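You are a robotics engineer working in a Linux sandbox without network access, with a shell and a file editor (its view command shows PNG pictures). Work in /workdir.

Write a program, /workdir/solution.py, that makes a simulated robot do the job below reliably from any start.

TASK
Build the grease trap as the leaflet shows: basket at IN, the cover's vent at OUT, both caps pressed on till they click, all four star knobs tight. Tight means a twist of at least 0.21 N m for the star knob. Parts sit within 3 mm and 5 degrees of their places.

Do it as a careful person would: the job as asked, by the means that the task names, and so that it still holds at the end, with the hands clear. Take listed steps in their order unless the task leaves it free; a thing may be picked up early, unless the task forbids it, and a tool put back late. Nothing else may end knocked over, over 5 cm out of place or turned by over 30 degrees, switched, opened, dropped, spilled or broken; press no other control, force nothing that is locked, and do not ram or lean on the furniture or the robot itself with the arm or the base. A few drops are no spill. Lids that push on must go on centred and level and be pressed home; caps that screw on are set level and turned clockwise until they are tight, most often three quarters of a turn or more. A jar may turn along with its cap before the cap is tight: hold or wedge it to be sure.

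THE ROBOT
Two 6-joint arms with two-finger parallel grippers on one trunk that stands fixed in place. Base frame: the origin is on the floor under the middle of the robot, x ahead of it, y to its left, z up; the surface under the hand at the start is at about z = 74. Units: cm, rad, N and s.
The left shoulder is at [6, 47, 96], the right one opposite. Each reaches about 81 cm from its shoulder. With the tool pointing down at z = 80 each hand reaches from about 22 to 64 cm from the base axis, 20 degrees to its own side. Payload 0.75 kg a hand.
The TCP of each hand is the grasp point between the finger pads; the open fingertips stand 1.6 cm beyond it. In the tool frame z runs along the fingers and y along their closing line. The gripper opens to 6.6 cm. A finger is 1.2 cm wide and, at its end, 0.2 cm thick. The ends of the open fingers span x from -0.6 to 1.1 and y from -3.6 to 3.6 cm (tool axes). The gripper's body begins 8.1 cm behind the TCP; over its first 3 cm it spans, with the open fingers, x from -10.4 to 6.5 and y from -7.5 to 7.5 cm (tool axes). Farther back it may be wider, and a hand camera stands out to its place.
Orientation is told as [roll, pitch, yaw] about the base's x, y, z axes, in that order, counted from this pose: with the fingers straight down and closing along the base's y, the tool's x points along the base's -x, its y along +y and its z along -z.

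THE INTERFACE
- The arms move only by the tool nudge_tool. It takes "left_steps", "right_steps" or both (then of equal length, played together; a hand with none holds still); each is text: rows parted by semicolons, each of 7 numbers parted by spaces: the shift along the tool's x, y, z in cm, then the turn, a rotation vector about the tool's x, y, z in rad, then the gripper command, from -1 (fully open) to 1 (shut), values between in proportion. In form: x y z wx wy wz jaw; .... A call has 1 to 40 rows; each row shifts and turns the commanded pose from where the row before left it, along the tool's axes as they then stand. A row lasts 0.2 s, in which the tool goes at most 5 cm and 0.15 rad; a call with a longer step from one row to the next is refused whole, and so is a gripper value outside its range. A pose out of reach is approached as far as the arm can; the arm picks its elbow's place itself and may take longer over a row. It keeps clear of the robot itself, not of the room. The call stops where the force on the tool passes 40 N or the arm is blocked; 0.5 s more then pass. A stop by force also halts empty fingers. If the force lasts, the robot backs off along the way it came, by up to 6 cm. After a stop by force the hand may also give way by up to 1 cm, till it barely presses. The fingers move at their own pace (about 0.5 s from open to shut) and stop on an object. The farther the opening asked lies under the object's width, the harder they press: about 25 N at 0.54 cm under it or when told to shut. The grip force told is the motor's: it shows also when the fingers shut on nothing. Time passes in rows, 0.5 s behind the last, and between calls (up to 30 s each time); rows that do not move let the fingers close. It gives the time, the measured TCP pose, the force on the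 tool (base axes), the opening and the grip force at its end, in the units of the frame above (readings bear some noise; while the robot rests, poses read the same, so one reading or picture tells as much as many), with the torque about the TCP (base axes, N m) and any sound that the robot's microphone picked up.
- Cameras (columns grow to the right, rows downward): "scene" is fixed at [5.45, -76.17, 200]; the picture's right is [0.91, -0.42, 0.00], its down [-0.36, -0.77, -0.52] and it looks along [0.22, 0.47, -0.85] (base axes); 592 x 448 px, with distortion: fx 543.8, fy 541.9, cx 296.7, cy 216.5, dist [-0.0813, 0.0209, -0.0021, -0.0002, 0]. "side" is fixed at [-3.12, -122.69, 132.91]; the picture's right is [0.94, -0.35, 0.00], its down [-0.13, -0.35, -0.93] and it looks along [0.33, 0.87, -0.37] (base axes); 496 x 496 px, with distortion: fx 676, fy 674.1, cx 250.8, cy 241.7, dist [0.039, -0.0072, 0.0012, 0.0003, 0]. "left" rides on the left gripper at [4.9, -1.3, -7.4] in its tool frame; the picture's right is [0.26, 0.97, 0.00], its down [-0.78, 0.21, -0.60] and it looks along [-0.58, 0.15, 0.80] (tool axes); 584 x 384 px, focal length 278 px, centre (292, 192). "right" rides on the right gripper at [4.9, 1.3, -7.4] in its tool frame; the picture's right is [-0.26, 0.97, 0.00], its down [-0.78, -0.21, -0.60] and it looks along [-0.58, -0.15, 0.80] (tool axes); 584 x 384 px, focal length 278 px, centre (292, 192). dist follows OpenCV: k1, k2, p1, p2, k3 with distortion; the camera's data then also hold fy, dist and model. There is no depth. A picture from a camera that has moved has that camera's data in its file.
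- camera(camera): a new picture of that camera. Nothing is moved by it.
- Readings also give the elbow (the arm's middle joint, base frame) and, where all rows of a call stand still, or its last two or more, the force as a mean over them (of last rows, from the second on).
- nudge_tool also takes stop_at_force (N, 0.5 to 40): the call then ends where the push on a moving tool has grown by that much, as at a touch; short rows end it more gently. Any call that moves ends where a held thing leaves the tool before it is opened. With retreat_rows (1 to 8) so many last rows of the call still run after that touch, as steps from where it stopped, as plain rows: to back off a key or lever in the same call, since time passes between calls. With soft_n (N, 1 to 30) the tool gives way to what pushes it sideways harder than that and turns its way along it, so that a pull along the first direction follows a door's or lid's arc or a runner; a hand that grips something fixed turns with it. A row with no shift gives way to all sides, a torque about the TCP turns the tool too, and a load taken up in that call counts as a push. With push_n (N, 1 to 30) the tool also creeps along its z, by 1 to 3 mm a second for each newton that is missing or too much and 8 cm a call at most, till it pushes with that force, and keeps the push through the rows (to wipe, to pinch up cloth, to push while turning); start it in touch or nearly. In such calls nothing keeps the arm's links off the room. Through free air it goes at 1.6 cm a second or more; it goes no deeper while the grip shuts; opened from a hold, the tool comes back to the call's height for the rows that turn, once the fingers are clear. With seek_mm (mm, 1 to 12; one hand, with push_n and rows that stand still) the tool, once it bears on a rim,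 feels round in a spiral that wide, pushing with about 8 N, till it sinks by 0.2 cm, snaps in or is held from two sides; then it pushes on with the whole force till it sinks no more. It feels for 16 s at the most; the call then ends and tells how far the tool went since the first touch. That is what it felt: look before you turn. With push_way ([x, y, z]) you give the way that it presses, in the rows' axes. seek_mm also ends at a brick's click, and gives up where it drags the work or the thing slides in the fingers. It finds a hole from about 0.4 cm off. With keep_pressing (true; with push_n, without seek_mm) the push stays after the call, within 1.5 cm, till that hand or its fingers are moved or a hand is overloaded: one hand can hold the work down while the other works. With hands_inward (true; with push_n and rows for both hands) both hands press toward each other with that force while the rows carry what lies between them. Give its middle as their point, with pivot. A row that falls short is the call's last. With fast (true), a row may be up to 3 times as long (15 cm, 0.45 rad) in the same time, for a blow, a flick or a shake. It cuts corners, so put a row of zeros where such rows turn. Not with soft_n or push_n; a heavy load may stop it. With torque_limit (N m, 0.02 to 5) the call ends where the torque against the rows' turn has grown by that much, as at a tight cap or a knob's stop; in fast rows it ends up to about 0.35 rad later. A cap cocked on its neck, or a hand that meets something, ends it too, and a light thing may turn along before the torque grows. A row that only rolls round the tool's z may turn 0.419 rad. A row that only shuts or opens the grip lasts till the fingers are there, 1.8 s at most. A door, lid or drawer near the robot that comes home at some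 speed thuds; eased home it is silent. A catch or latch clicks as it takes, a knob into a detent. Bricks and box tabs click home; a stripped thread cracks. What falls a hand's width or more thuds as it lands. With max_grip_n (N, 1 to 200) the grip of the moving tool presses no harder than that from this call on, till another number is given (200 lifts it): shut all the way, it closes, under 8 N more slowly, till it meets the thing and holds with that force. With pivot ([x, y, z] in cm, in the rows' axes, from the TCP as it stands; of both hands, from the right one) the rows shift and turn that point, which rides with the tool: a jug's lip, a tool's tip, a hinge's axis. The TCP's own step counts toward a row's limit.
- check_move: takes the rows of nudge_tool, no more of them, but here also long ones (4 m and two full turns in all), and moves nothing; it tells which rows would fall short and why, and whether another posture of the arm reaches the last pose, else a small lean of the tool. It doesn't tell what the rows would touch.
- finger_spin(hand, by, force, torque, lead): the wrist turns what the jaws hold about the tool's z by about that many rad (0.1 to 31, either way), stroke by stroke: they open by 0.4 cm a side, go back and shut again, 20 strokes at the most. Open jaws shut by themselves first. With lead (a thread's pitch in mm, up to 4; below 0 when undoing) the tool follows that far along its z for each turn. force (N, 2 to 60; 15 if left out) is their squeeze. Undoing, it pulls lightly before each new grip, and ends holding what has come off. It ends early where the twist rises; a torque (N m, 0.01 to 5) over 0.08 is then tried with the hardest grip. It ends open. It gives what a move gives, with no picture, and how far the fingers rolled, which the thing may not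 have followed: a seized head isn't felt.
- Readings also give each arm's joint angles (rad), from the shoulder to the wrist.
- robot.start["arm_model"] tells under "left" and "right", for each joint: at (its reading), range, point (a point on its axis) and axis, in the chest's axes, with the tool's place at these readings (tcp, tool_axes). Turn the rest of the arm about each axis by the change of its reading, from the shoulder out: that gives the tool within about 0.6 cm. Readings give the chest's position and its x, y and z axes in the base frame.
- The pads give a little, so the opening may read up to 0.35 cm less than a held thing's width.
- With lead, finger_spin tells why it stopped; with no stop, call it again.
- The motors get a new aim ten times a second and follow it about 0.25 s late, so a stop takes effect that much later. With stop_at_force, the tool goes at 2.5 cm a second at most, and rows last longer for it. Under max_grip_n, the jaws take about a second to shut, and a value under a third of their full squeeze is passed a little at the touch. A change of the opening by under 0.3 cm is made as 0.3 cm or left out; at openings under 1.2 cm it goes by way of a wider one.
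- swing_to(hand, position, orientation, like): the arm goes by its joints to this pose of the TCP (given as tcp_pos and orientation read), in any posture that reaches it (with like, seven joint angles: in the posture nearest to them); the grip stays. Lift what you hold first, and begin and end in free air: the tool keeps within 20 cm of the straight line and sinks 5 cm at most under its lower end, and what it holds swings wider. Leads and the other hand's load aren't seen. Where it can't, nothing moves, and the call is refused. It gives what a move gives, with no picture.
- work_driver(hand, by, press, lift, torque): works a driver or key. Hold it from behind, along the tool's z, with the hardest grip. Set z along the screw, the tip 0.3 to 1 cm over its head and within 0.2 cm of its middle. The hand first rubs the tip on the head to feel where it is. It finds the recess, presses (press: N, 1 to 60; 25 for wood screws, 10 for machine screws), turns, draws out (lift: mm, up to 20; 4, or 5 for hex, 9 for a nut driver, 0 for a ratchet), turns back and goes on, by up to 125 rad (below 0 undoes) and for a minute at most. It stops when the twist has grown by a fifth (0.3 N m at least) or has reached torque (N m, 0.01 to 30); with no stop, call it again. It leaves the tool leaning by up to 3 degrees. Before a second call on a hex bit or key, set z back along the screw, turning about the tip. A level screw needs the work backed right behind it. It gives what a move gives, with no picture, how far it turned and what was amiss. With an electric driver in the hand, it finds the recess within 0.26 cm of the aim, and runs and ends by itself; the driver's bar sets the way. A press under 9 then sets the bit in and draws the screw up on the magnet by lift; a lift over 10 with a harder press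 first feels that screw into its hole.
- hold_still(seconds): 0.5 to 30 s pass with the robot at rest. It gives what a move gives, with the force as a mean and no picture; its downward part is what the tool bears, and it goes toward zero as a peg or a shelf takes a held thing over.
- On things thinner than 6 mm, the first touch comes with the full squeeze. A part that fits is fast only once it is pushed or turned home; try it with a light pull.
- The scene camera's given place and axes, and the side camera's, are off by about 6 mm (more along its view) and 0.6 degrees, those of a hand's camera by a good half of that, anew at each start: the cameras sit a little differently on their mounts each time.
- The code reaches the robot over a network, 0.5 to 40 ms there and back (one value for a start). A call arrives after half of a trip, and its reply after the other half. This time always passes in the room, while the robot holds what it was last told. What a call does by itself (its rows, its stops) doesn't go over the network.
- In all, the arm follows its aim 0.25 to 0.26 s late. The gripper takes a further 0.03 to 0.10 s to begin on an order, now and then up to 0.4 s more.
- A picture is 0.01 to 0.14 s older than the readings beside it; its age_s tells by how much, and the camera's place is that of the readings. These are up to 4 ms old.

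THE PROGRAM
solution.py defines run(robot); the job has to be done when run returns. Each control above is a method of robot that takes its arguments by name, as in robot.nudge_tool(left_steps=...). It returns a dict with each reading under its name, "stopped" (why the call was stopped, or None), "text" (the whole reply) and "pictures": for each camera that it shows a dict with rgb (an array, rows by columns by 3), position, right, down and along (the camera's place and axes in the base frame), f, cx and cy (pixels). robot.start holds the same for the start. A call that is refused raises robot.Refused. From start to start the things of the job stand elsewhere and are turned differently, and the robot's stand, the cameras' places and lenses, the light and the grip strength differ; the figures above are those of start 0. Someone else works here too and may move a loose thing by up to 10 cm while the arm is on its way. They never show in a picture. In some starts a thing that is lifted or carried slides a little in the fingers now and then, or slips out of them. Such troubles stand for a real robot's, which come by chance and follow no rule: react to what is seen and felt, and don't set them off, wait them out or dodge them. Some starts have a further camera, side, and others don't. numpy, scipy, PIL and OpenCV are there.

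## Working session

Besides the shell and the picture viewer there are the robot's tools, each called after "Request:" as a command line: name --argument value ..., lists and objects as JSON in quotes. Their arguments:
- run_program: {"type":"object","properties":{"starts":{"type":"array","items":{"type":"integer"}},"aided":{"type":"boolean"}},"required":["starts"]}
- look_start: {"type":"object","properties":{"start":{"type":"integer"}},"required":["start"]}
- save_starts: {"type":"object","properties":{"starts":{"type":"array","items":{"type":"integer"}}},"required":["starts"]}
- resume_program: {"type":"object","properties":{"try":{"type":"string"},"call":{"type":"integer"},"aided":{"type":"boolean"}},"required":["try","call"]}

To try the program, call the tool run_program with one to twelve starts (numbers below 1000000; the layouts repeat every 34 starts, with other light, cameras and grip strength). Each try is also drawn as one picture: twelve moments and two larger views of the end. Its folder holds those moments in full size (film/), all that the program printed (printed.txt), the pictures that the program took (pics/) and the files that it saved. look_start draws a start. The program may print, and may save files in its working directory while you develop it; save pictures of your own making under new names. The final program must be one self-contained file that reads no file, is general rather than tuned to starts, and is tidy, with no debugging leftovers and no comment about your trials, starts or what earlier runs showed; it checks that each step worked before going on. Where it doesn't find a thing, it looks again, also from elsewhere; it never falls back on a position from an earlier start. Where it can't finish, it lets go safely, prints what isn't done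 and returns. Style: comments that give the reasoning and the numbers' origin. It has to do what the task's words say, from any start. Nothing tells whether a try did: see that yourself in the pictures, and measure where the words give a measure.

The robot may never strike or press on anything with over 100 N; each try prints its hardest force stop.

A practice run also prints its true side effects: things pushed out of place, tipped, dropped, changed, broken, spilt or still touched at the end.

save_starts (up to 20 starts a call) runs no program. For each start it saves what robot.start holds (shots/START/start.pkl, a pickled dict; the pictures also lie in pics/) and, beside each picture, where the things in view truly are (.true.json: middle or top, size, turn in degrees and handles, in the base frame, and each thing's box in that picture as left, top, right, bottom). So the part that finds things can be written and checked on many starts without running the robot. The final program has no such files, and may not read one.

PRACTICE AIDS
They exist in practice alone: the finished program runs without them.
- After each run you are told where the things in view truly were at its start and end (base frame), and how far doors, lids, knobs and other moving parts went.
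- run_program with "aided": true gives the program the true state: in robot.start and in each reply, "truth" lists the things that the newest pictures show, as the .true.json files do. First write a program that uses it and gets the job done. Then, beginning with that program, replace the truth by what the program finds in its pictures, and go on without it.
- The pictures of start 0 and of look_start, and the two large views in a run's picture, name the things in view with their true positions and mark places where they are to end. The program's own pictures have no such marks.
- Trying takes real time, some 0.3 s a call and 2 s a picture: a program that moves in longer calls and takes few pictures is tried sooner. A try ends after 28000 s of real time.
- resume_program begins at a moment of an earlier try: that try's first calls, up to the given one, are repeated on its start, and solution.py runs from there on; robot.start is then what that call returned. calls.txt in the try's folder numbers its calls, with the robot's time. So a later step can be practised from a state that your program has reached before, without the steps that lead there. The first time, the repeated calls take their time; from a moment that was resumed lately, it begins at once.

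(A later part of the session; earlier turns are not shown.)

```bash
cd /workdir && wc -l dev/*.py && cat solution.py && ls runs | tail -30
```

```text
    96 dev/base.py
    64 dev/dbg.py
    20 dev/lab.py
    92 dev/m1_geom.py
   108 dev/m2_shape.py
   108 dev/m3_parts.py
   209 dev/m4_vision.py
   245 dev/m5_arm.py
    78 dev/m6_calib.py
   172 dev/m7_find.py
   242 dev/m8_world.py
   167 dev/m9_plan.py
    99 dev/ma_station.py
   102 dev/mb_handle.py
    82 dev/mc_insert.py
    30 dev/md_knob.py
    31 dev/offline.py
    42 dev/parfit.py
   159 dev/parts0.py
    16 dev/replay.py
    24 dev/show.py
  2186 total
import os
os.environ['OMP_NUM_THREADS']=os.environ['OPENBLAS_NUM_THREADS']='1'
import sys; sys.path.insert(0,'/workdir/dev')
from md_knob import *
from dbg import *
cv2.setNumThreads(1)
trace(Inserter)
def short(r): return ' | '.join(l for l in r['text'].split('\n') if not l.startswith(('right_','chest','left_elbow','left joints','right joints')))
def run(robot):
    robot=start(robot,163)
    try:
        w=load('/workdir/runs/020_start16/ck_163.pkl'); w.__class__=Screwer; arm=w.left; knob=arm.held
        for a in w.arms: a.target=a.q
        def now(cam=False):
            if cam: robot.camera(camera='right')
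            return fmt(inv(w.tank.pose)@arm.tool),arm.q[5].round(2),arm.force,arm.reply['left_torque'],arm.opening,tru(knob)[:38] if cam else '',tru(w.tank)[:32] if cam else ''
        w.others(); knob.seat=flat(-10,-8.9,13.9,yaw_of(inv(w.tank.pose)@knob.pose)); arm.held=None; w.set_tank(w.tank.pose)
        arm.grip(4.2)
        axis=lambda:w.tank.pose@shift(-10,-8.9,13.55)
        w.things.remove(knob); lean,first,last=w.stroke_range(arm,axis()); w.things.append(knob); log(lean,first,last)
        tool=lambda a:axis()@turn(a*Z)@spanner(lean)
        arc=lambda a,b:arm.joints(np.array([tool(x) for x in np.linspace(a,b,int(abs(b-a)/0.1)+2)[1:]]))
        a=last+(yaw_of(inv(w.tank.pose)@arm.tool@inv(spanner(lean)))-last)%(2*np.pi)
        for n in range(9):
            a0=first-(first-yaw_of(knob.seat))%LOBE
            arm.follow(arc(a,a0),pace=3.2)
            v=[w.picture(arm)]; w.register(v)
            f=fit(knob.shape,knob.pose,spread(0.1,0.15,0.5,6),v,w.others(knob)); log(' knob',f'{f.share:.2f}',fmt(inv(w.tank.pose)@f.pose),'tank',fmt(w.tank.pose)); keep(v[0],[(knob.shape,f.pose),(SHAPES['closed tank'],w.tank.pose)],'k')
            knob.seat=flat(-10,-8.9,(inv(w.tank.pose)@f.pose)[2,3],yaw_of(inv(w.tank.pose)@f.pose)); w.set_tank(w.tank.pose)
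            a0+=wrap(yaw_of(knob.seat)-a0,LOBE)
            arm.settle(tool(a0))
            arm.grip(0); log('gripped',*now())
            ok=arm.follow(arc(a0,last),pace=3.2,bound=True,torque_limit=0.15); log('turned',ok,*now(True))
            if not ok: break
            a=last; knob.seat=flat(-10,-8.9,knob.seat[2,3]-0.08,last); w.set_tank(w.tank.pose)
            arm.grip(4.2)
        log(short(arm.reply))
        save(w,'snug')
        for k in range(10):
            arm.send([np.r_[0,0,0,0,0,0.02],np.zeros(6),np.zeros(6)]); log(k,*now(True))
    except Exception: log(traceback.format_exc())
004_start0
005_start16
006_start16
007_start16
008_start16
009_start16
010_start16
011_start11
011_start12
011_start29
012_start16
013_start0
013_start11
013_start12
013_start14
013_start21
013_start27
013_start31
013_start8
014_start0
014_start11
014_start16
015_start16
016_start16
017_start16
018_start16
019_start16
020_start16
021_start16
022_start16
```

```bash
cd /workdir && cat dev/m1_geom.py dev/m2_shape.py dev/m3_parts.py
```

```text
from itertools import chain as concat, product
from types import SimpleNamespace

import cv2
import numpy as np
from scipy.linalg import block_diag
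from scipy.ndimage import binary_fill_holes
from scipy.spatial import ConvexHull
from scipy.spatial.transform import Rotation

# ======================================================================================
# Rigid motions. A pose is a 4 x 4 matrix; lengths are in cm.
# ======================================================================================
X, Y, Z = np.eye(3)
DEG = np.pi / 180


def rot(vector):
    return cv2.Rodrigues(np.asarray(vector, float))[0]


def rotvec(R):
    return Rotation.from_matrix(R[:3, :3]).as_rotvec()


def frame(R=np.eye(3), p=(0, 0, 0)):
    T = np.eye(4)
    T[:3, :3], T[:3, 3] = R, p
    return T


def shift(*p):
    return frame(p=np.ravel(p))


def turn(vector, about=(0, 0, 0)):
    R = rot(vector)
    return frame(R, about - R @ about)


def inv(T):
    return frame(T[:3, :3].T, -T[:3, :3].T @ T[:3, 3])


def apply(T, points):
    return np.asarray(points) @ T[:3, :3].T + T[:3, 3]


def unit(v):
    return v / (np.linalg.norm(v, axis=-1, keepdims=True) + 1e-12)


def norm(v):
    return float(np.linalg.norm(v))


def wrap(angle, period=2 * np.pi):
    return (angle + period / 2) % period - period / 2


def flat(x, y, z, yaw):
    """The pose of a thing that stands level."""
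    return frame(rot(Z * yaw), (x, y, z))


def yaw_of(T):
    return np.arctan2(T[1, 0], T[0, 0])


def tilt_of(T):
    return np.arccos(np.clip(T[2, 2], -1, 1))


def moved(T, step):
    """T shifted by step[:3] and turned by step[3:] about its own origin, in the outer axes."""
    return frame(rot(step[3:]) @ T[:3, :3], T[:3, 3] + step[:3])


def step_to(A, B):
    """The step with moved(A, step) == B."""
    return np.r_[B[:3, 3] - A[:3, 3], rotvec(B[:3, :3] @ A[:3, :3].T)]


def spread(xy, z, tilt, yaw):
    """Covariance of a pose from its standard deviations in cm and degrees."""
    return np.diag(np.array([xy, xy, z, tilt * DEG, tilt * DEG, yaw * DEG]) ** 2)


def in_axes(cov, R):
    """A pose covariance told along the columns of R, in the outer axes."""
    B = np.kron(np.eye(2), R[:3, :3])
    return B @ cov @ B.T
from m1_geom import *
# ======================================================================================
# Shapes: unions of convex solids, with the edges that a camera can see on them.
# ======================================================================================


class Solid:
    """The convex body between two outlines whose corners answer each other."""

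    def __init__(self, a, b, drawn=True):
        a, b = self.ends = np.array(a, float), np.array(b, float)
        self.corners = np.vstack([a, b])
        planes = ConvexHull(self.corners).equations
        self.planes = planes[np.unique(planes.round(5) + 0.0, axis=0, return_index=True)[1]]
        self.lines = [*zip(a, b), *zip(a, np.roll(a, -1, 0)), *zip(b, np.roll(b, -1, 0))] if drawn else []
        self.rings, self.barrel = [], None


def prism(outline, axis, lo, hi, drawn=True):
    """An outline drawn out along x, y or z (0, 1, 2) and told in the other axes: (y, z), (z, x) or (x, y)."""
    order = np.argsort([(axis + 1) % 3, (axis + 2) % 3, axis])
    return Solid(*(np.c_[outline, np.full(len(outline), h)][:, order] for h in (lo, hi)), drawn)


def box(x0, x1, y0, y1, z0, z1, drawn=True):
    return prism([(x0, y0), (x1, y0), (x1, y1), (x0, y1)], 2, z0, z1, drawn)


def pipe(middle, axis, lo, hi, radius, bore=None):
    """A round solid. It shows its end circles and, as the view has it, two lines of outline."""
    angles = np.arange(12) * np.pi / 6
    solid = prism(middle + radius * np.c_[np.cos(angles), np.sin(angles)], axis, lo, hi, drawn=False)
    ends = [end.mean(0) for end in solid.ends]
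    solid.rings = [(end, axis, r) for end in ends for r in (radius, bore) if r]
    solid.barrel = (*ends, radius)
    return solid


class Shape:
    """Solids, and flat marks on them (lines and rings), sampled every `pitch` cm along their edges."""

    def __init__(self, solids, pitch, lines=(), rings=()):
        self.solids, self.pitch = solids, pitch
        self.planes = np.vstack([s.planes for s in solids]).astype(np.float32)
        self.first = np.cumsum([0] + [len(s.planes) for s in solids[:-1]])
        self.corners = np.vstack([s.corners for s in solids])
        self.middle = (self.corners.min(0) + self.corners.max(0)) / 2
        self.half = np.ptp(self.corners, axis=0) / 2
        self.radius = np.linalg.norm(self.corners - self.middle, axis=1).max()
        self.barrels = [s.barrel for s in solids if s.barrel]
        edges = [line for s in solids for line in s.lines]
        lines = edges + list(lines)
        counts = [max(1, round(norm(np.subtract(b, a)) / pitch)) for a, b in lines]
        points, tangents = [], []
        for (a, b), n in zip(lines, counts):
            along = np.subtract(b, a)
            points.append(a + np.outer((np.arange(n) + 0.5) / n, along))
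            tangents.append(np.tile(unit(along), (n, 1)))
        for middle, axis, radius in [ring for s in solids for ring in s.rings] + list(rings):
            u, v = np.eye(3)[[(axis + 1) % 3, (axis + 2) % 3]]
            angles = np.linspace(0, 2 * np.pi, 32 if radius > 0.6 else 10, endpoint=False)[:, None]
            points.append(middle + radius * (np.cos(angles) * u + np.sin(angles) * v))
            tangents.append(np.cos(angles) * v - np.sin(angles) * u)
        points, tangents = np.vstack(points), np.vstack(tangents)
        creases = self.find_creases(points, tangents, sum(counts[:len(edges)]))
        self.points, self.tangents = points[creases], tangents[creases]

    def find_creases(self, points, tangents, count):
        """Where solids join flush or overlap, their edges are none of the whole shape."""
        u = unit(np.cross(tangents, [0.31, 0.57, 0.76]))
        v = np.cross(tangents, u)
        inside = sum((self.depth(points + 0.02 * (np.cos(a) * u + np.sin(a) * v)) > 0).astype(int)
                     for a in np.arange(24) * np.pi / 12 + 0.05)
        keep = (inside != 12) & (inside < 23)
        keep[count:] = inside[count:] < 23
        return keep

    def heights(self, points):
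        return points.astype(np.float32) @ self.planes[:, :3].T + self.planes[:, 3]

    def depth(self, points):
        """How deep points lie in the shape; outside, minus (at most) their distance from it."""
        return -np.concatenate([np.maximum.reduceat(self.heights(part), self.first, axis=1).min(1)
                                for part in np.array_split(points, len(points) // 2000 + 1)])

    def entry(self, eye, points, grow=0.0):
        """For the rays from eye (0) through points (1): where each first meets the shape, else inf."""
        start = self.heights(eye[None]) - np.float32(grow)
        slope = (points - eye).astype(np.float32) @ self.planes[:, :3].T
        slope[slope == 0] = 1e-9
        at = -start / slope
        enter = np.maximum.reduceat(np.where(slope < 0, at, 0), self.first, axis=1)
        leave = np.minimum.reduceat(np.where(slope > 0, at, np.inf), self.first, axis=1)
        return np.where(enter < leave, enter, np.inf).min(1)

    def edges(self, eye):
        """All edge samples and their tangents for a camera at eye, hidden ones included."""
        points, tangents = [self.points], [self.tangents]
        for a, b, radius in self.barrels:
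            along = unit(b - a)
            out = eye - a - along * ((eye - a) @ along)
            cos = min(radius / (norm(out) + 1e-9), 1.0)
            n = max(2, round(norm(b - a) / self.pitch + 0.01))
            for sign in (-1, 1):
                side = radius * (cos * unit(out) + sign * np.sqrt(1 - cos * cos) * np.cross(along, unit(out)))
                points.append(a + side + np.outer((np.arange(n) + 0.5) / n, b - a))
                tangents.append(np.tile(along, (n, 1)))
        return np.vstack(points), np.vstack(tangents)
from m2_shape import *
# ======================================================================================
# The kit. All sizes were measured by fitting these shapes to close pictures of the parts.
# Each frame has z up when the part is built in, and x along the flow, from IN to OUT.
# ======================================================================================
BOTH = (-1, 1)
TABLE = 74.0
RIM = 12.8                                      # top of the tank's walls and flanges
FLOOR = 0.3                                     # the walls are as thick
SLOTS = (-4.0, -1.1, 1.8, 4.7)
CRADLE = -8.5
NOTCH = 12.85                                   # middle of the end walls
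STUDS = [(x, y) for x in (-10.0, 10.0) for y in (-8.9, 8.9)]
STUD_TOP = 14.4
RISER = -3.25                                   # the tee's upright pipe, from its plate
VENT = 9.6
LID = 0.5                                       # thickness of the cover


def tank_shape():
    solids, lines = [box(-13, 13, -8, 8, 0, FLOOR), box(7.43, 11.8, -0.3, 0.3, FLOOR, 1.45)], []
    solids += [pipe(stud, 2, RIM, STUD_TOP - 0.05, 0.29) for stud in STUDS]
    for s in BOTH:
        solids += [box(-13, 13, s * 7.7, s * 8, FLOOR, RIM), box(-13, 13, s * 8, s * 9.88, RIM - 0.4, RIM),
                   box(s * 12.7, s * 13, -7.7, 7.7, FLOOR, 7)]
        lines.append(((-13, s * 8, RIM), (13, s * 8, RIM)))        # the seam between wall and flange
        for u in BOTH:
            solids.append(prism([(u * 1.85, 7), (u * 7.7, 7), (u * 7.7, RIM), (u * 2.1, RIM), (u * 1.85, 12.4)],
                                0, s * 12.7, s * 13))
            for x in SLOTS:                                        # ribs, flared at the top
                a, b = x + u * 0.3, x + u * 0.55
                solids += [prism(outline, 1, s * 7.1, s * 7.7) for outline in (
                    [(FLOOR, a), (11.9, a), (11.9, b), (FLOOR, b)],
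                    [(11.9, a), (12.66, a + u * 0.22), (12.66, a + u * 0.32), (11.9, b)])]
        lean = s * np.array([0, 0.62, 0.74, 0.3])                  # the cradle's walls form a funnel
        heights = (FLOOR, 1.95, 1.95, FLOOR)
        solids += [prism(list(zip(heights, CRADLE + s * 3.02 + lean)), 1, -4.03, 4.03),
                   prism(list(zip(s * 5.63 + lean, heights)), 0, CRADLE - 2.5, CRADLE + 2.5)]
    return Shape(solids, 0.8, lines)


def basket_shape():
    solids = [box(-2.9, 2.9, -5.5, 5.5, 0, 0.25), box(-0.6, 0.6, -5.5, 5.5, 10.7, 11.8)]
    for s in BOTH:
        solids += [box(s * 2.65, s * 2.9, -5.5, 5.5, 0.25, 6), box(-2.65, 2.65, s * 5.25, s * 5.5, 0.25, 6),
                   box(-0.6, 0.6, s * 5.2, s * 5.5, 6, 10.7)]
    return Shape(solids, 0.4)


def plate_shape(low, high):
    """A baffle that is open between these heights."""
    solids = [box(-0.2, 0.2, s * 5.55, s * 7.55, low, high) for s in BOTH]
    solids += [box(-0.2, 0.2, -7.55, 7.55, a, b) for a, b in ((0, low), (high, 12.2)) if b > a]
    return Shape(solids, 0.4)


def fitting_shape(*inner):
    """A plate with a groove for the tank's wall and a stub outside (+x), and what it has inside."""
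    cheeks = [prism([(0, s * 0.55), (6.4, s * 0.55), (6.4, s * 0.21), (0.5, s * 0.21), (0, s * 0.47)], 1, -2.6, 2.6)
              for s in BOTH]
    return Shape([box(-0.21, 0.21, -1.8, 1.8, 0.6, 6.4), *cheeks, pipe((0, 2.6), 0, 0.55, 2.6, 1.6, 1.38), *inner],
                 0.25)


def cover_shape(z=0.0, beneath=()):
    top = z + LID
    solids = [box(-13, 13, -9.9, 9.9, z, top), box(-4.45, 4.45, -0.68, 0.68, z + 3.0, z + 4.05),
              *(box(s * 3.05, s * 4.15, -0.6, 0.6, top, z + 3.0) for s in BOTH),
              pipe((VENT, 0), 2, top, z + 0.85, 1.5), pipe((VENT, 0), 2, z + 0.85, z + 1.85, 1.02, 0.72)]
    label = [(-6.05, -6.53, top), (6.05, -6.53, top), (6.05, -3.5, top), (-6.05, -3.5, top)]
    return Shape([*solids, *beneath], 0.5, list(zip(label, np.roll(label, 1, 0))),
                 [(np.array([*stud, top]), 2, 0.35) for stud in STUDS])


def knob_shape():
    lobes = np.array([(1.52, 0.14), (0.96, 0.56), (-0.96, 0.56), (-1.52, 0.14)])
    lobes = np.vstack([lobes, -lobes])
    solids = [prism(lobes @ rot(Z * k * np.pi / 3)[:2, :2], 2, 0.6, 1.6) for k in range(3)]
    return Shape(solids + [pipe((0, 0), 2, 0, 0.6, 0.8)], 0.15, rings=[(1.6 * Z, 2, 0.28)])


def rack_shape():
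    """The board with the four plate slots and the two notched stands for the pipes."""
    solids = [box(-13, 13, -16, 16, 0, 0.8)]
    solids += [box(x + s * 0.4, x + s * 0.8, -0.5, 15.5, 0.8, 2.8) for x in RACK_SLOTS for s in BOTH]
    for x, notch, top in ((-8.0, 2.6, 6.3), (7.25, 6.4, 10.25)):
        solids.append(box(x - 0.15, x + 0.15, -12.4, -5.6, 0.8, notch))
        solids += [box(x - 0.15, x + 0.15, -9 + s * 1.85, -9 + s * 3.4, notch, top) for s in BOTH]
    return Shape(solids, 0.5)


RACK_SLOTS = (-10.55, -6.95, -3.35, 0.25)
SHAPES = {
    "tank": tank_shape(),
    "basket": basket_shape(),
    "weir plate": plate_shape(7.15, 10.2),
    "scum plate": plate_shape(0, 3.5),
    "inlet pipe": fitting_shape(pipe((0, 2.6), 0, -2.6, -0.55, 1.6, 1.38)),
    "outlet tee": fitting_shape(pipe((0, 2.6), 0, -1.8, -0.55, 1.6), pipe((RISER, 0), 2, -4.8, 4.6, 1.6, 1.38)),
    "rodding cap": Shape([pipe((0, 0), 2, 0.7, 2.3, 1.83), pipe((0, 0), 2, 0, 0.7, 1.3)], 0.2),
    "cover": cover_shape(),
    "closed tank": cover_shape(RIM, [box(-13, 13, -8, 8, 0, RIM), box(-13, 13, -9.88, 9.88, RIM - 0.4, RIM),
                                     *(pipe(stud, 2, RIM, STUD_TOP - 0.05, 0.29) for stud in STUDS)]),
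    "star knob": knob_shape(),
    "vent cap": Shape([pipe((0, 0), 2, 0, 1.6, 1.42)], 0.2, rings=[(0 * Z, 2, 1.05)]),
    "rack": rack_shape(),
    "board": Shape([box(-14, 14, -16, 16, 0, 0.8)], 0.8),
}
```

```bash
cd /workdir && cat dev/m4_vision.py dev/m5_arm.py
```

```text
from m2_shape import *
# ======================================================================================
# Seeing: a shape's pose is found by laying its edges on the edges of a picture.
# ======================================================================================


class View:
    """One picture, free of distortion, with the pose of its camera (x right, y down, z along)."""

    def __init__(self, picture, pose=None):
        rgb = np.ascontiguousarray(picture["rgb"])
        self.f = np.array([picture["f"], picture.get("fy", picture["f"])])
        self.centre = np.array([picture["cx"], picture["cy"]]) - 0.5      # pixel i spans i to i + 1
        if "dist" in picture:
            K = np.array([[self.f[0], 0, self.centre[0]], [0, self.f[1], self.centre[1]], [0, 0, 1]])
            rgb = cv2.undistort(rgb, K, np.array(picture["dist"], float))
        self.rgb = rgb.astype(np.float32)
        self.size = np.array(rgb.shape[1::-1])
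        told = frame(np.c_[picture["right"], picture["down"], picture["along"]], picture["position"])
        self.pose = frame(rot(rotvec(told)), told[:3, 3]) if pose is None else pose
        self.free = np.ones(rgb.shape[:2], bool)        # False where the fingers are
        self.arm = self.colours = None
        # Colour gradients at twice the resolution, as a share of the brightness around them, so that
        # edges count alike in light and shade.
        fine = cv2.GaussianBlur(cv2.resize(self.rgb, None, fx=2, fy=2, interpolation=cv2.INTER_CUBIC), (0, 0), 1.2)
        gx, gy = (cv2.Sobel(fine, cv2.CV_32F, *d, ksize=1) for d in ((1, 0), (0, 1)))
        mean = np.full((1, 3), 1 / 3, np.float32)
        self.tensor = cv2.merge([cv2.transform(g, mean) for g in (gx * gx, gx * gy, gy * gy)])
        self.light = cv2.GaussianBlur(cv2.transform(self.rgb, mean), (0, 0), 3) + 40

    def project(self, points):
        local = apply(inv(self.pose), points)
        return local[..., :2] / np.maximum(local[..., 2:], 0.5) * self.f + self.centre

    def rays(self, pixels):
        pixels = np.asarray(pixels, float)
        local = np.concatenate([(pixels - self.centre) / self.f, np.ones(pixels.shape[:-1] + (1,))], -1)
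        return local @ self.pose[:3, :3].T

    def on_plane(self, pixels, z):
        rays = self.rays(pixels)
        return self.pose[:3, 3] + rays * (z - self.pose[2, 3]) / np.minimum(rays[..., 2:], -1e-3)

    def shows(self, pixels, rim=3):
        inside = ((pixels >= rim) & (pixels < self.size - 1 - rim)).all(-1)
        index = np.clip(np.rint(pixels), 0, self.size - 1).astype(int)
        return inside & self.free[index[..., 1], index[..., 0]]

    def silhouette(self, bodies):
        """The pixels that convex bodies cover, each given by its corners."""
        mask = np.zeros(self.free.shape, np.uint8)
        for corners in bodies:
            if ((corners - self.pose[:3, 3]) @ self.pose[:3, 2]).max() > 0.5:
                cv2.fillConvexPoly(mask, cv2.convexHull(np.rint(self.project(corners)).astype(np.int32)), 1)
        return mask

    def blank(self, bodies, rim):
        self.free &= cv2.dilate(self.silhouette(bodies), np.ones((2 * rim + 1, 2 * rim + 1), np.uint8)) == 0

    def blank_balls(self, balls):
        depth = (balls[:, :3] - self.pose[:3, 3]) @ self.pose[:3, 2]
        free = self.free.astype(np.uint8)
        for ball, pixel, z in zip(balls, self.project(balls[:, :3]), depth):
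            if z > ball[3] + 1:
                cv2.circle(free, np.rint(pixel).astype(int).tolist(), int(self.f[0] * ball[3] / z) + 2, 0, -1)
        self.free = free > 0

    def hidden(self, points, things, grow=0.0):
        """Which points lie behind one of the things, given as (shape, pose)."""
        eye = self.pose[:3, 3]
        rays = points - eye
        length = np.linalg.norm(rays, axis=1)
        hidden = np.zeros(len(points), bool)
        for shape, T in things:
            to = apply(T, shape.middle) - eye
            along = np.clip(rays @ to / length, 0, length)
            near = np.flatnonzero(~hidden & (to @ to - 2 * along * (rays @ to) / length + along ** 2
                                             < (shape.radius + abs(grow)) ** 2))
            if len(near):
                back = inv(T)
                met = shape.entry(apply(back, eye), apply(back, points[near]), grow)
                hidden[near] = met < 1 - max(grow, 0) * 3 / length[near]
        return hidden

    def visible_edges(self, shape, T, others=()):
        """Indices into shape.edges of the samples that the picture should show."""
        points, tangents = shape.edges(apply(inv(T), self.pose[:3, 3]))
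        points, tangents = apply(T, points), tangents @ T[:3, :3].T
        rays = points - self.pose[:3, 3]
        index = np.flatnonzero(self.shows(self.project(points)) & (rays @ self.pose[:3, 2] > 2)
                               & (np.abs((unit(rays) * tangents).sum(1)) < 0.97))
        index = index[~self.hidden(points[index], [(shape, T)], -0.012)]
        index = index[~self.hidden(points[index], others, 0.05)]
        return index, points[index], tangents[index]

    def normals(self, points, tangents):
        """Pixels of edge samples, their normals there, and the move along these for a cm in space."""
        pixels = self.project(points)
        along = unit(self.project(points + 0.01 * tangents) - pixels)
        normals = np.c_[along[:, 1], -along[:, 0]]
        depth = (points - self.pose[:3, 3]) @ self.pose[:3, 2]
        local = np.c_[normals * self.f, -(normals * (pixels - self.centre)).sum(1)] / depth[:, None]
        return pixels, normals, local @ self.pose[:3, :3].T

    def peaks(self, pixels, normals, reach):
        """Edges of the picture that cross the normals: strength (0 to 1) and offset, per half pixel."""
        offsets = np.arange(-2 * reach - 1, 2 * reach + 2) / 2
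        at = (pixels[:, None] + offsets[:, None] * normals[:, None]).astype(np.float32)
        side = np.c_[-normals[:, 1], normals[:, 0]].astype(np.float32)[:, None]
        tensor = sum(cv2.remap(self.tensor, 2 * (at + s * side) + 0.5, None, cv2.INTER_LINEAR)
                     for s in (-1.2, 0, 1.2)) / 3
        nx, ny = normals.T.astype(np.float32)
        across = (tensor * np.c_[nx * nx, 2 * nx * ny, ny * ny][:, None]).sum(2)
        lengthwise = tensor[..., 0] + tensor[..., 2] - across
        slope = np.sqrt(np.maximum(across, 0))
        before, here, after = slope[:, :-2], slope[:, 1:-1], slope[:, 2:]
        # A true edge runs the way the model's does; 4 % of the brightness per pixel counts as half sure.
        light = cv2.remap(self.light, at, None, cv2.INTER_LINEAR, borderMode=cv2.BORDER_REPLICATE)
        clear = np.sqrt(np.maximum(across - 4 * lengthwise, 0)) / light
        clear = (clear * self.shows(at, 1))[:, 1:-1]
        strength = clear ** 2 / (clear ** 2 + 0.04 ** 2) * ((here >= before) & (here > after))
        between = np.clip(0.25 * (before - after) / np.minimum(before - 2 * here + after, -1e-6), -0.25, 0.25)
        return strength, offsets[1:-1] + between


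def edge_samples(shape, T, views, others, most):
    """The visible edge samples in each view, and how far a step of the pose moves them across, in pixels."""
    samples = []
    for view in views:
        _, points, tangents = view.visible_edges(shape, T, others)
        if len(points) > most:
            keep = np.linspace(0, len(points) - 1, most).astype(int)
            points, tangents = points[keep], tangents[keep]
        if len(points):
            pixels, normals, slopes = view.normals(points, tangents)
            samples.append((view, pixels, normals, np.c_[slopes, np.cross(points - T[:3, 3], slopes)]))
    return samples


def search(shape, T, cov, views, others, starts, keep):
    """The best few poses within the spread cov about T.

    For steps this small every edge sample just slides along its normal, so the picture is read once, along
    these normals, and many starting poses climb at the same time on ever less blurred copies of it."""
    samples = edge_samples(shape, T, views, others, 350)
    if not samples:
        return []
    J = np.vstack([s[3] for s in samples]).astype(np.float32)
    reach = int(np.clip(2.7 * np.percentile(np.sqrt(((J @ cov) * J).sum(1)), 85) + 3, 5, 60))
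    strength = np.vstack([view.peaks(pixels, normals, reach)[0] for view, pixels, normals, _ in samples])
    offsets = (np.arange(strength.shape[1], dtype=np.float32) - 2 * reach) / 2
    rows = np.arange(len(J)) * strength.shape[1]
    JJ = (J[:, :, None] * J[:, None]).reshape(-1, 36)
    prior = np.linalg.inv(cov)
    steps = np.random.default_rng(0).standard_normal((starts, 6)) @ np.linalg.cholesky(cov).T
    steps[0] = 0
    for blur in np.geomspace(max(reach / 7, 1.3), 0.9, 4):
        kernel = np.exp(-0.5 * (np.arange(-int(6 * blur), int(6 * blur) + 1) / (2 * blur)) ** 2)[None]
        mass, pull = (cv2.filter2D(a, -1, kernel, borderType=cv2.BORDER_CONSTANT).ravel()
                      for a in (strength, strength * offsets))
        for _ in range(5):
            slide = steps.astype(np.float32) @ J.T
            at = rows + np.clip(np.rint(2 * slide + 2 * reach), 0, 4 * reach).astype(int)
            near = np.maximum(mass[at], 0) * (np.abs(slide) < reach)
            weight = near / (near + 0.3) / (near + 0.3) / (6 * blur ** 2)
            A = (weight * near @ JJ).reshape(-1, 6, 6) + prior
            steps = np.linalg.solve(A, (weight * pull[at] @ J)[..., None])[..., 0]
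    score = np.minimum(near, 1).sum(1) - 2 * ((steps @ prior) * steps).sum(1)
    best = []
    for k in np.argsort(-score):
        if all(np.percentile(np.abs(slide[k] - slide[j]), 85) > 2 for j in best):
            best.append(k)
            if len(best) == keep:
                break
    return [moved(T, steps[k]) for k in best]


def refine(shape, T, mean, cov, views, others):
    """Pull the shape's edges onto the nearest ones in the pictures, to a fraction of a pixel."""
    prior = np.linalg.inv(cov)
    for blurs in ((2.0, 1.6, 1.3, 1.0), (1.2, 0.9, 0.7, 0.7, 0.7)):
        samples = edge_samples(shape, T, views, others, 700)
        if not samples:
            return None
        J = np.vstack([s[3] for s in samples])
        strength, offsets = (np.vstack(a) for a in zip(*(v.peaks(p, n, 5) for v, p, n, _ in samples)))
        step, home = np.zeros(6), step_to(T, mean)
        for blur in blurs:
            near = strength * np.exp(-0.5 * ((offsets - (J @ step)[:, None]) / blur) ** 2)
            mass = near.sum(1)
            # Samples of one edge err together, so each counts as if it were off by 1.2 pixels.
            weight = 1 / (mass + 0.2) / 1.2 ** 2
            info = (J * (weight * mass)[:, None]).T @ J
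            step = np.linalg.solve(info + prior, J.T @ (weight * (near * offsets).sum(1)) + prior @ home)
        T = moved(T, step)
    off = step_to(mean, T)
    share = np.minimum(mass, 1).mean()
    return SimpleNamespace(pose=T, info=info, cov=np.linalg.inv(info + prior), share=share, count=len(J),
                           score=len(J) * (share - 0.25) - off @ prior @ off)


def fit(shape, T, cov, views, others=(), starts=48, keep=3):
    """The pose of a shape that is expected at T with the spread cov. `share` of its edges were found."""
    best = None
    for rough in search(shape, T, cov, views, others, starts, keep) if starts else [T]:
        found = refine(shape, rough, T, cov, views, others)
        if found and (best is None or found.score > best.score):
            best = found
    return best
from m4_vision import *
from m3_parts import *
# ======================================================================================
# The arms. Lengths and ranges are those of robot.start["arm_model"], the hand's from its pictures.
# ======================================================================================
DOWN = np.diag([-1.0, 1.0, -1.0])               # the tool's axes at orientation [0, 0, 0]
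UPPER_ARM, FOREARM, HAND, KINK = 30.58, 30.0, 20.0, 0.1958
# The joints: waist, shoulder, elbow, forearm roll, wrist pitch, hand roll. The limits keep clear of the stops,
# of the stretched elbow and of the straight wrist, where small moves of the tool need large ones of the joints.
LOWEST = np.array([-2.0, -1.6, KINK + 0.40, -2.3, 0.22, -2.92])
HIGHEST = np.array([2.4, 1.14, 2.85, 2.3, 2.08, 2.92])
# Friction holds each joint this far (rad) behind its aim, as seen in slow moves to and fro.
PLAY = np.array([5.0, 11.8, 6.8, 2.3, 2.0, 4.5]) / 1000
OPEN = 6.6


def chain(side, q):
    """The tool's pose, and a point on and the way of each joint's axis; side is 1 for right, -1 for left."""
    waist = rot(Z * side * q[0])
    shoulder = np.array([6, -47 * side, 96.0])
    elbow = shoulder + waist @ [UPPER_ARM * np.sin(q[1] + KINK), 0, UPPER_ARM * np.cos(q[1] + KINK)]
    forearm = waist @ rot(Y * (q[1] + q[2])) @ rot(Z * side * q[3])
    wrist = elbow + FOREARM * forearm[:, 2]
    hand = forearm @ rot(Y * q[4]) @ rot(Z * side * q[5])
    axes = [side * Z, waist[:, 1], waist[:, 1], side * forearm[:, 2], forearm[:, 1], side * hand[:, 2]]
    return (frame(hand, wrist + HAND * hand[:, 2]), np.array([shoulder, shoulder, elbow, wrist, wrist, wrist]),
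            np.array(axes))


def angles(side, T):
    """Joint angles, elbow up, for tool poses (..., 4, 4); beyond reach the elbow comes out straight."""
    wrist = T[..., :3, 3] - HAND * T[..., :3, 2] - [6, -47 * side, 96]
    length = np.linalg.norm(wrist, axis=-1)
    waist = np.arctan2(wrist[..., 1], wrist[..., 0])
    lean = np.arctan2(np.hypot(wrist[..., 0], wrist[..., 1]), wrist[..., 2])
    upper, fore = (np.arccos(np.clip((a * a + length ** 2 - b * b) / (2 * a * length), -1, 1))
                   for a, b in ((UPPER_ARM, FOREARM), (FOREARM, UPPER_ARM)))
    c, s = np.cos(waist)[..., None], np.sin(waist)[..., None]
    out, across, up = c * T[..., 0, :3] + s * T[..., 1, :3], c * T[..., 1, :3] - s * T[..., 0, :3], T[..., 2, :3]
    c, s = np.cos(lean + fore)[..., None], np.sin(lean + fore)[..., None]
    under, along = c * out - s * up, s * out + c * up
    return np.stack([side * waist, lean - upper - KINK, upper + fore + KINK,
                     side * np.arctan2(across[..., 2], under[..., 2]), np.arccos(np.clip(along[..., 2], -1, 1)),
                     side * np.arctan2(along[..., 1], -along[..., 0])], -1)


def finger_outline(side, opening, z, x0, x1, inner, outer):
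    return [(x, side * (opening / 2 + y), z) for x, y in ((x1, inner), (x1, outer), (x0, outer), (x0, inner))]


# Cross sections of a finger: z, x from and to, and its inner and outer face counted from the pad.
FINGER = ((1.59, -0.03, 0.98, 0, 0.11), (-3.0, -1.7, 1.85, 0.457, 2.24), (-4.3, -2.3, 2.4, 0.55, 2.95),
          (-6.6, -2.65, 2.65, 0.7, 2.95))


def finger_solids(opening):
    return [Solid(finger_outline(s, opening, *a), finger_outline(s, opening, *b), drawn=False)
            for s in BOTH for a, b in zip(FINGER, FINGER[1:])]


def finger_tips(opening):
    """The tapered ends of the fingers, by which a hand's camera finds its own place on the hand."""
    solids = finger_solids(opening)[::3]
    return Shape(solids, 0.15, [line for s in solids for line in (*zip(*s.ends), s.ends[0][[0, 3]])])


def finger_balls():
    """The shut fingers as balls (x, y, z, radius), as wide at their ends as the pads are."""
    balls, z = [], 1.5
    sections = np.array(FINGER)[::-1].T
    while z > -7.5:
        x0, x1, inner, outer = (np.interp(z, sections[0], column) for column in sections[1:])
        x0, x1, r = min(x0, -0.6), max(x1, 1.1), max(outer - inner, 0.2) / 2
        balls += [(x, s * (inner + r), z, r) for s in BOTH
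                  for x in np.linspace(x0 + r, x1 - r, int((x1 - x0) / max(2 * r, 0.45)) + 1)]
        z -= max(1.5 * r, 0.35)
    return np.array(balls)


FINGER_BALLS = finger_balls()
# Behind the fingers: their rail, the camera, the bracket opposite it, and the wrist.
BODY_BALLS = np.array([(x, y, -10.0, 2.1) for x in (-1.3, 1.3) for y in np.linspace(-5.6, 5.6, 5)]
                      + [(4.7, y, z, 2.1) for y in (-1.5, 1.5) for z in (-8.4, -11.0)]
                      + [(x, y, -11.0, 2.9) for x in (-7.7, -4.5) for y in (-2.2, 2.2)]
                      + [(0, 0, z, 4.0) for z in (-13.5, -17.0, -20.5)])


def hand_balls(opening):
    return np.vstack([FINGER_BALLS + np.outer(np.sign(FINGER_BALLS[:, 1]), [0, opening / 2, 0, 0]), BODY_BALLS])


def placed(balls, poses):
    """Balls at each of these poses: (..., balls, 4)."""
    points = balls[:, :3] @ np.swapaxes(poses[..., :3, :3], -1, -2) + poses[..., None, :3, 3]
    return np.concatenate([points, np.broadcast_to(balls[:, 3:], points.shape[:-1] + (1,))], -1)


# Ways of looking: straight down and from up to 60 degrees aside, each in 16 rolls.
GAZES = np.array([frame(rot(lean * DEG * rot(Z * way) @ X) @ DOWN @ rot(Z * roll))
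                  for lean, ways in ((0, 1), (15, 6), (30, 12), (45, 16), (60, 16))
                  for way in np.arange(ways) * 2 * np.pi / ways for roll in np.arange(16) * np.pi / 8])


class Arm:
    """One arm. The motors' readings are off by a few degrees, but by the same few all through a run:
    with `offsets` added they give the true joint angles `q` and the true pose `tool`."""

    def __init__(self, robot, name):
        self.robot, self.name, self.side = robot, name, 1 if name == "right" else -1
        self.shoulder = np.array([6, -47 * self.side, 96.0])
        self.offsets, self.calibrated = np.zeros(6), False
        self.lag = np.zeros(6)                  # how far each joint's aim is ahead of the joint
        self.jaw = OPEN                         # the opening asked for
        self.held = self.hold = None            # the thing in the fingers, and its pose in the tool's frame
        self.note(robot.start)
        self.target = self.q
        self.told_mount = inv(self.read) @ View(robot.start["pictures"][name]).pose
        self.mount = self.told_mount

    def note(self, reply):
        self.reply = reply
        orientation = Rotation.from_euler("xyz", reply[self.name + "_orientation"]).as_matrix()
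        self.read = frame(orientation @ DOWN, reply[self.name + "_tcp_pos"])
        self.opening = reply[self.name + "_opening"]
        self.force = np.array(reply[self.name + "_ft_force"])

    @property
    def q(self):
        return angles(self.side, self.read) + self.offsets

    @property
    def tool(self):
        return chain(self.side, self.q)[0]

    def joints(self, T):
        return angles(self.side, T)

    def margin(self, T):
        """How far (rad) the joints are from their limits at these poses; below 0 they are out of reach."""
        q = self.joints(T) - self.offsets
        return np.minimum(q - LOWEST, HIGHEST - q).min(-1)

    def viewpoints(self, spot, distance):
        """Tool poses in reach that show the spot between the fingertips, 11 degrees above the picture's middle."""
        poses = shift(spot) @ GAZES @ shift(-distance * Z) @ turn(-0.2 * X) @ inv(self.mount)
        return poses[self.margin(poses) > 0.1]

    def balls(self, path):
        """The arm and what it holds, as balls, at each of these postures."""
        hand = hand_balls(self.opening if self.held else max(self.opening, self.jaw))
        if self.held:
            hand = np.vstack([hand, placed(self.held.kind.balls, self.hold)])
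        tools, points, _ = zip(*(chain(self.side, q) for q in path))
        shares = np.linspace(0, 1, 5, endpoint=False)[:, None]
        links = [np.vstack([a + shares * (b - a) for a, b in (p[1:3], p[2:4])])[2:] for p in points]
        return np.concatenate([placed(hand, np.array(tools)), np.pad(links, ((0, 0), (0, 0), (0, 1)),
                                                                     constant_values=4.0)], 1)

    def picture(self):
        picture = self.robot.camera(camera=self.name)["pictures"][self.name]
        view = View(picture)
        self.read = view.pose @ inv(self.told_mount)
        view.arm, view.read, view.opening = self, self.read, self.opening
        self.pose_view(view)
        return view

    def pose_view(self, view):
        """Give a picture of this arm its true camera pose, and blank out the fingers."""
        view.tool = chain(self.side, angles(self.side, view.read) + self.offsets)[0]
        view.pose = view.tool @ self.mount
        view.free[:] = True
        view.blank([apply(view.tool, solid.corners) for solid in finger_solids(view.opening)], 3)

    def send(self, rows, **options):
        """Rows of shift and turn, at most 40 to a call, till one is stopped."""
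        jaw = 1 - 2 * self.jaw / OPEN
        lines = [" ".join(f"{v:.5f}" for v in (*row, jaw)) for row in rows]
        for k in range(0, len(lines), 40):
            self.note(self.robot.nudge_tool(**{self.name + "_steps": ";".join(lines[k:k + 40])}, **options))
            if self.reply["stopped"]:           # the robot then aims where it is
                self.target, self.lag = self.q, np.zeros(6)
                return False
        return True

    def follow(self, path, pace=3.0, bound=False, **options):
        """Go through joint angles at `pace` cm a row. Each joint's aim leads by the play on the side it moves
        to; so the tool arrives within about a millimetre instead of a centimetre. A hand that is `bound` by
        what it touches goes on from its last target, else its push would add up. False if it was stopped."""
        start = self.target if bound else self.q
        path = np.array([start, *path])
        lags, last = [self.lag], start
        for q in path[1:]:
            moves = np.abs(q - last) > 0.0008           # half a step of the encoders
            lags.append(np.where(moves, np.sign(q - last) * PLAY, lags[-1]))
            last = np.where(moves, q, last)
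        aims = path - self.offsets + lags
        # Time the rows by the larger of the tool's way and turn; the last ones slow down, so nothing overshoots.
        poses = [chain(self.side, q)[0] for q in aims]
        gaps = [max(norm(b[:3, 3] - a[:3, 3]) / pace, norm(rotvec(inv(a) @ b)) / (0.045 * pace), 1e-6)
                for a, b in zip(poses, poses[1:])]
        times = np.r_[0, np.cumsum(gaps)]
        ends = [t for t in (0.45, times[-1] - 0.6, times[-1] - 0.15) if 0 < t < times[-1] > 1.2] + [times[-1]]
        if times[-1] > 1.2:
            ends = [*np.linspace(ends[0], ends[1], int(ends[1] - ends[0]) + 2), *ends[2:]]
        rows, pose = [], poses[0]
        for t in ends:
            aim = chain(self.side, [np.interp(t, times, column) for column in aims.T])[0]
            step = inv(pose) @ aim
            parts = int(max(norm(step[:3, 3]) / 4.9, norm(rotvec(step)) / 0.148)) + 1
            spin = rotvec(step) / parts
            rows += [np.r_[rot(-k * spin) @ step[:3, 3] / parts, spin] for k in range(parts)]
            pose = aim
        done = self.send(rows + [np.zeros(6)], **options)
        # A joint that has not stirred has taken up only as much play as its aim has moved.
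        stuck = (np.abs(self.q - start) < 0.002) & (np.abs(path - start).max(0) < 0.02)
        if done:
            self.lag = np.clip(lags[-1] + stuck * (path[-1] - self.q), -PLAY, PLAY)
            self.target = path[-1] + lags[-1] - self.lag
        return done

    def move(self, *poses, bound=False, **options):
        """Straight lines through these poses."""
        start = chain(self.side, self.target)[0] if bound else self.tool
        return self.follow(self.joints(lines_through(start, *poses)), bound=bound, **options)

    def settle(self, T, within=0.08, point=(0, 0, 0)):
        """Correct the pose till this point of the tool is within so many cm of its place."""
        for _ in range(4):
            if norm(apply(self.tool, point) - apply(T, point)) < within and norm(rotvec(inv(T) @ self.tool)) < 0.01:
                break
            self.follow([self.joints(T)], pace=1.0)

    def grip(self, opening):
        self.jaw = opening
        self.send([np.zeros(6)] * 2)


def lines_through(*poses, every=1.5):
    """Poses along straight lines through these, the first left out."""
    out = []
    for A, B in zip(poses, poses[1:]):
        step = step_to(A, B)
        n = int(max(norm(step[:3]) / every, norm(step[3:]) / (0.07 * every))) + 1
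        out += [moved(A, step * (k + 1) / n) for k in range(n)]
    return np.array(out)
```

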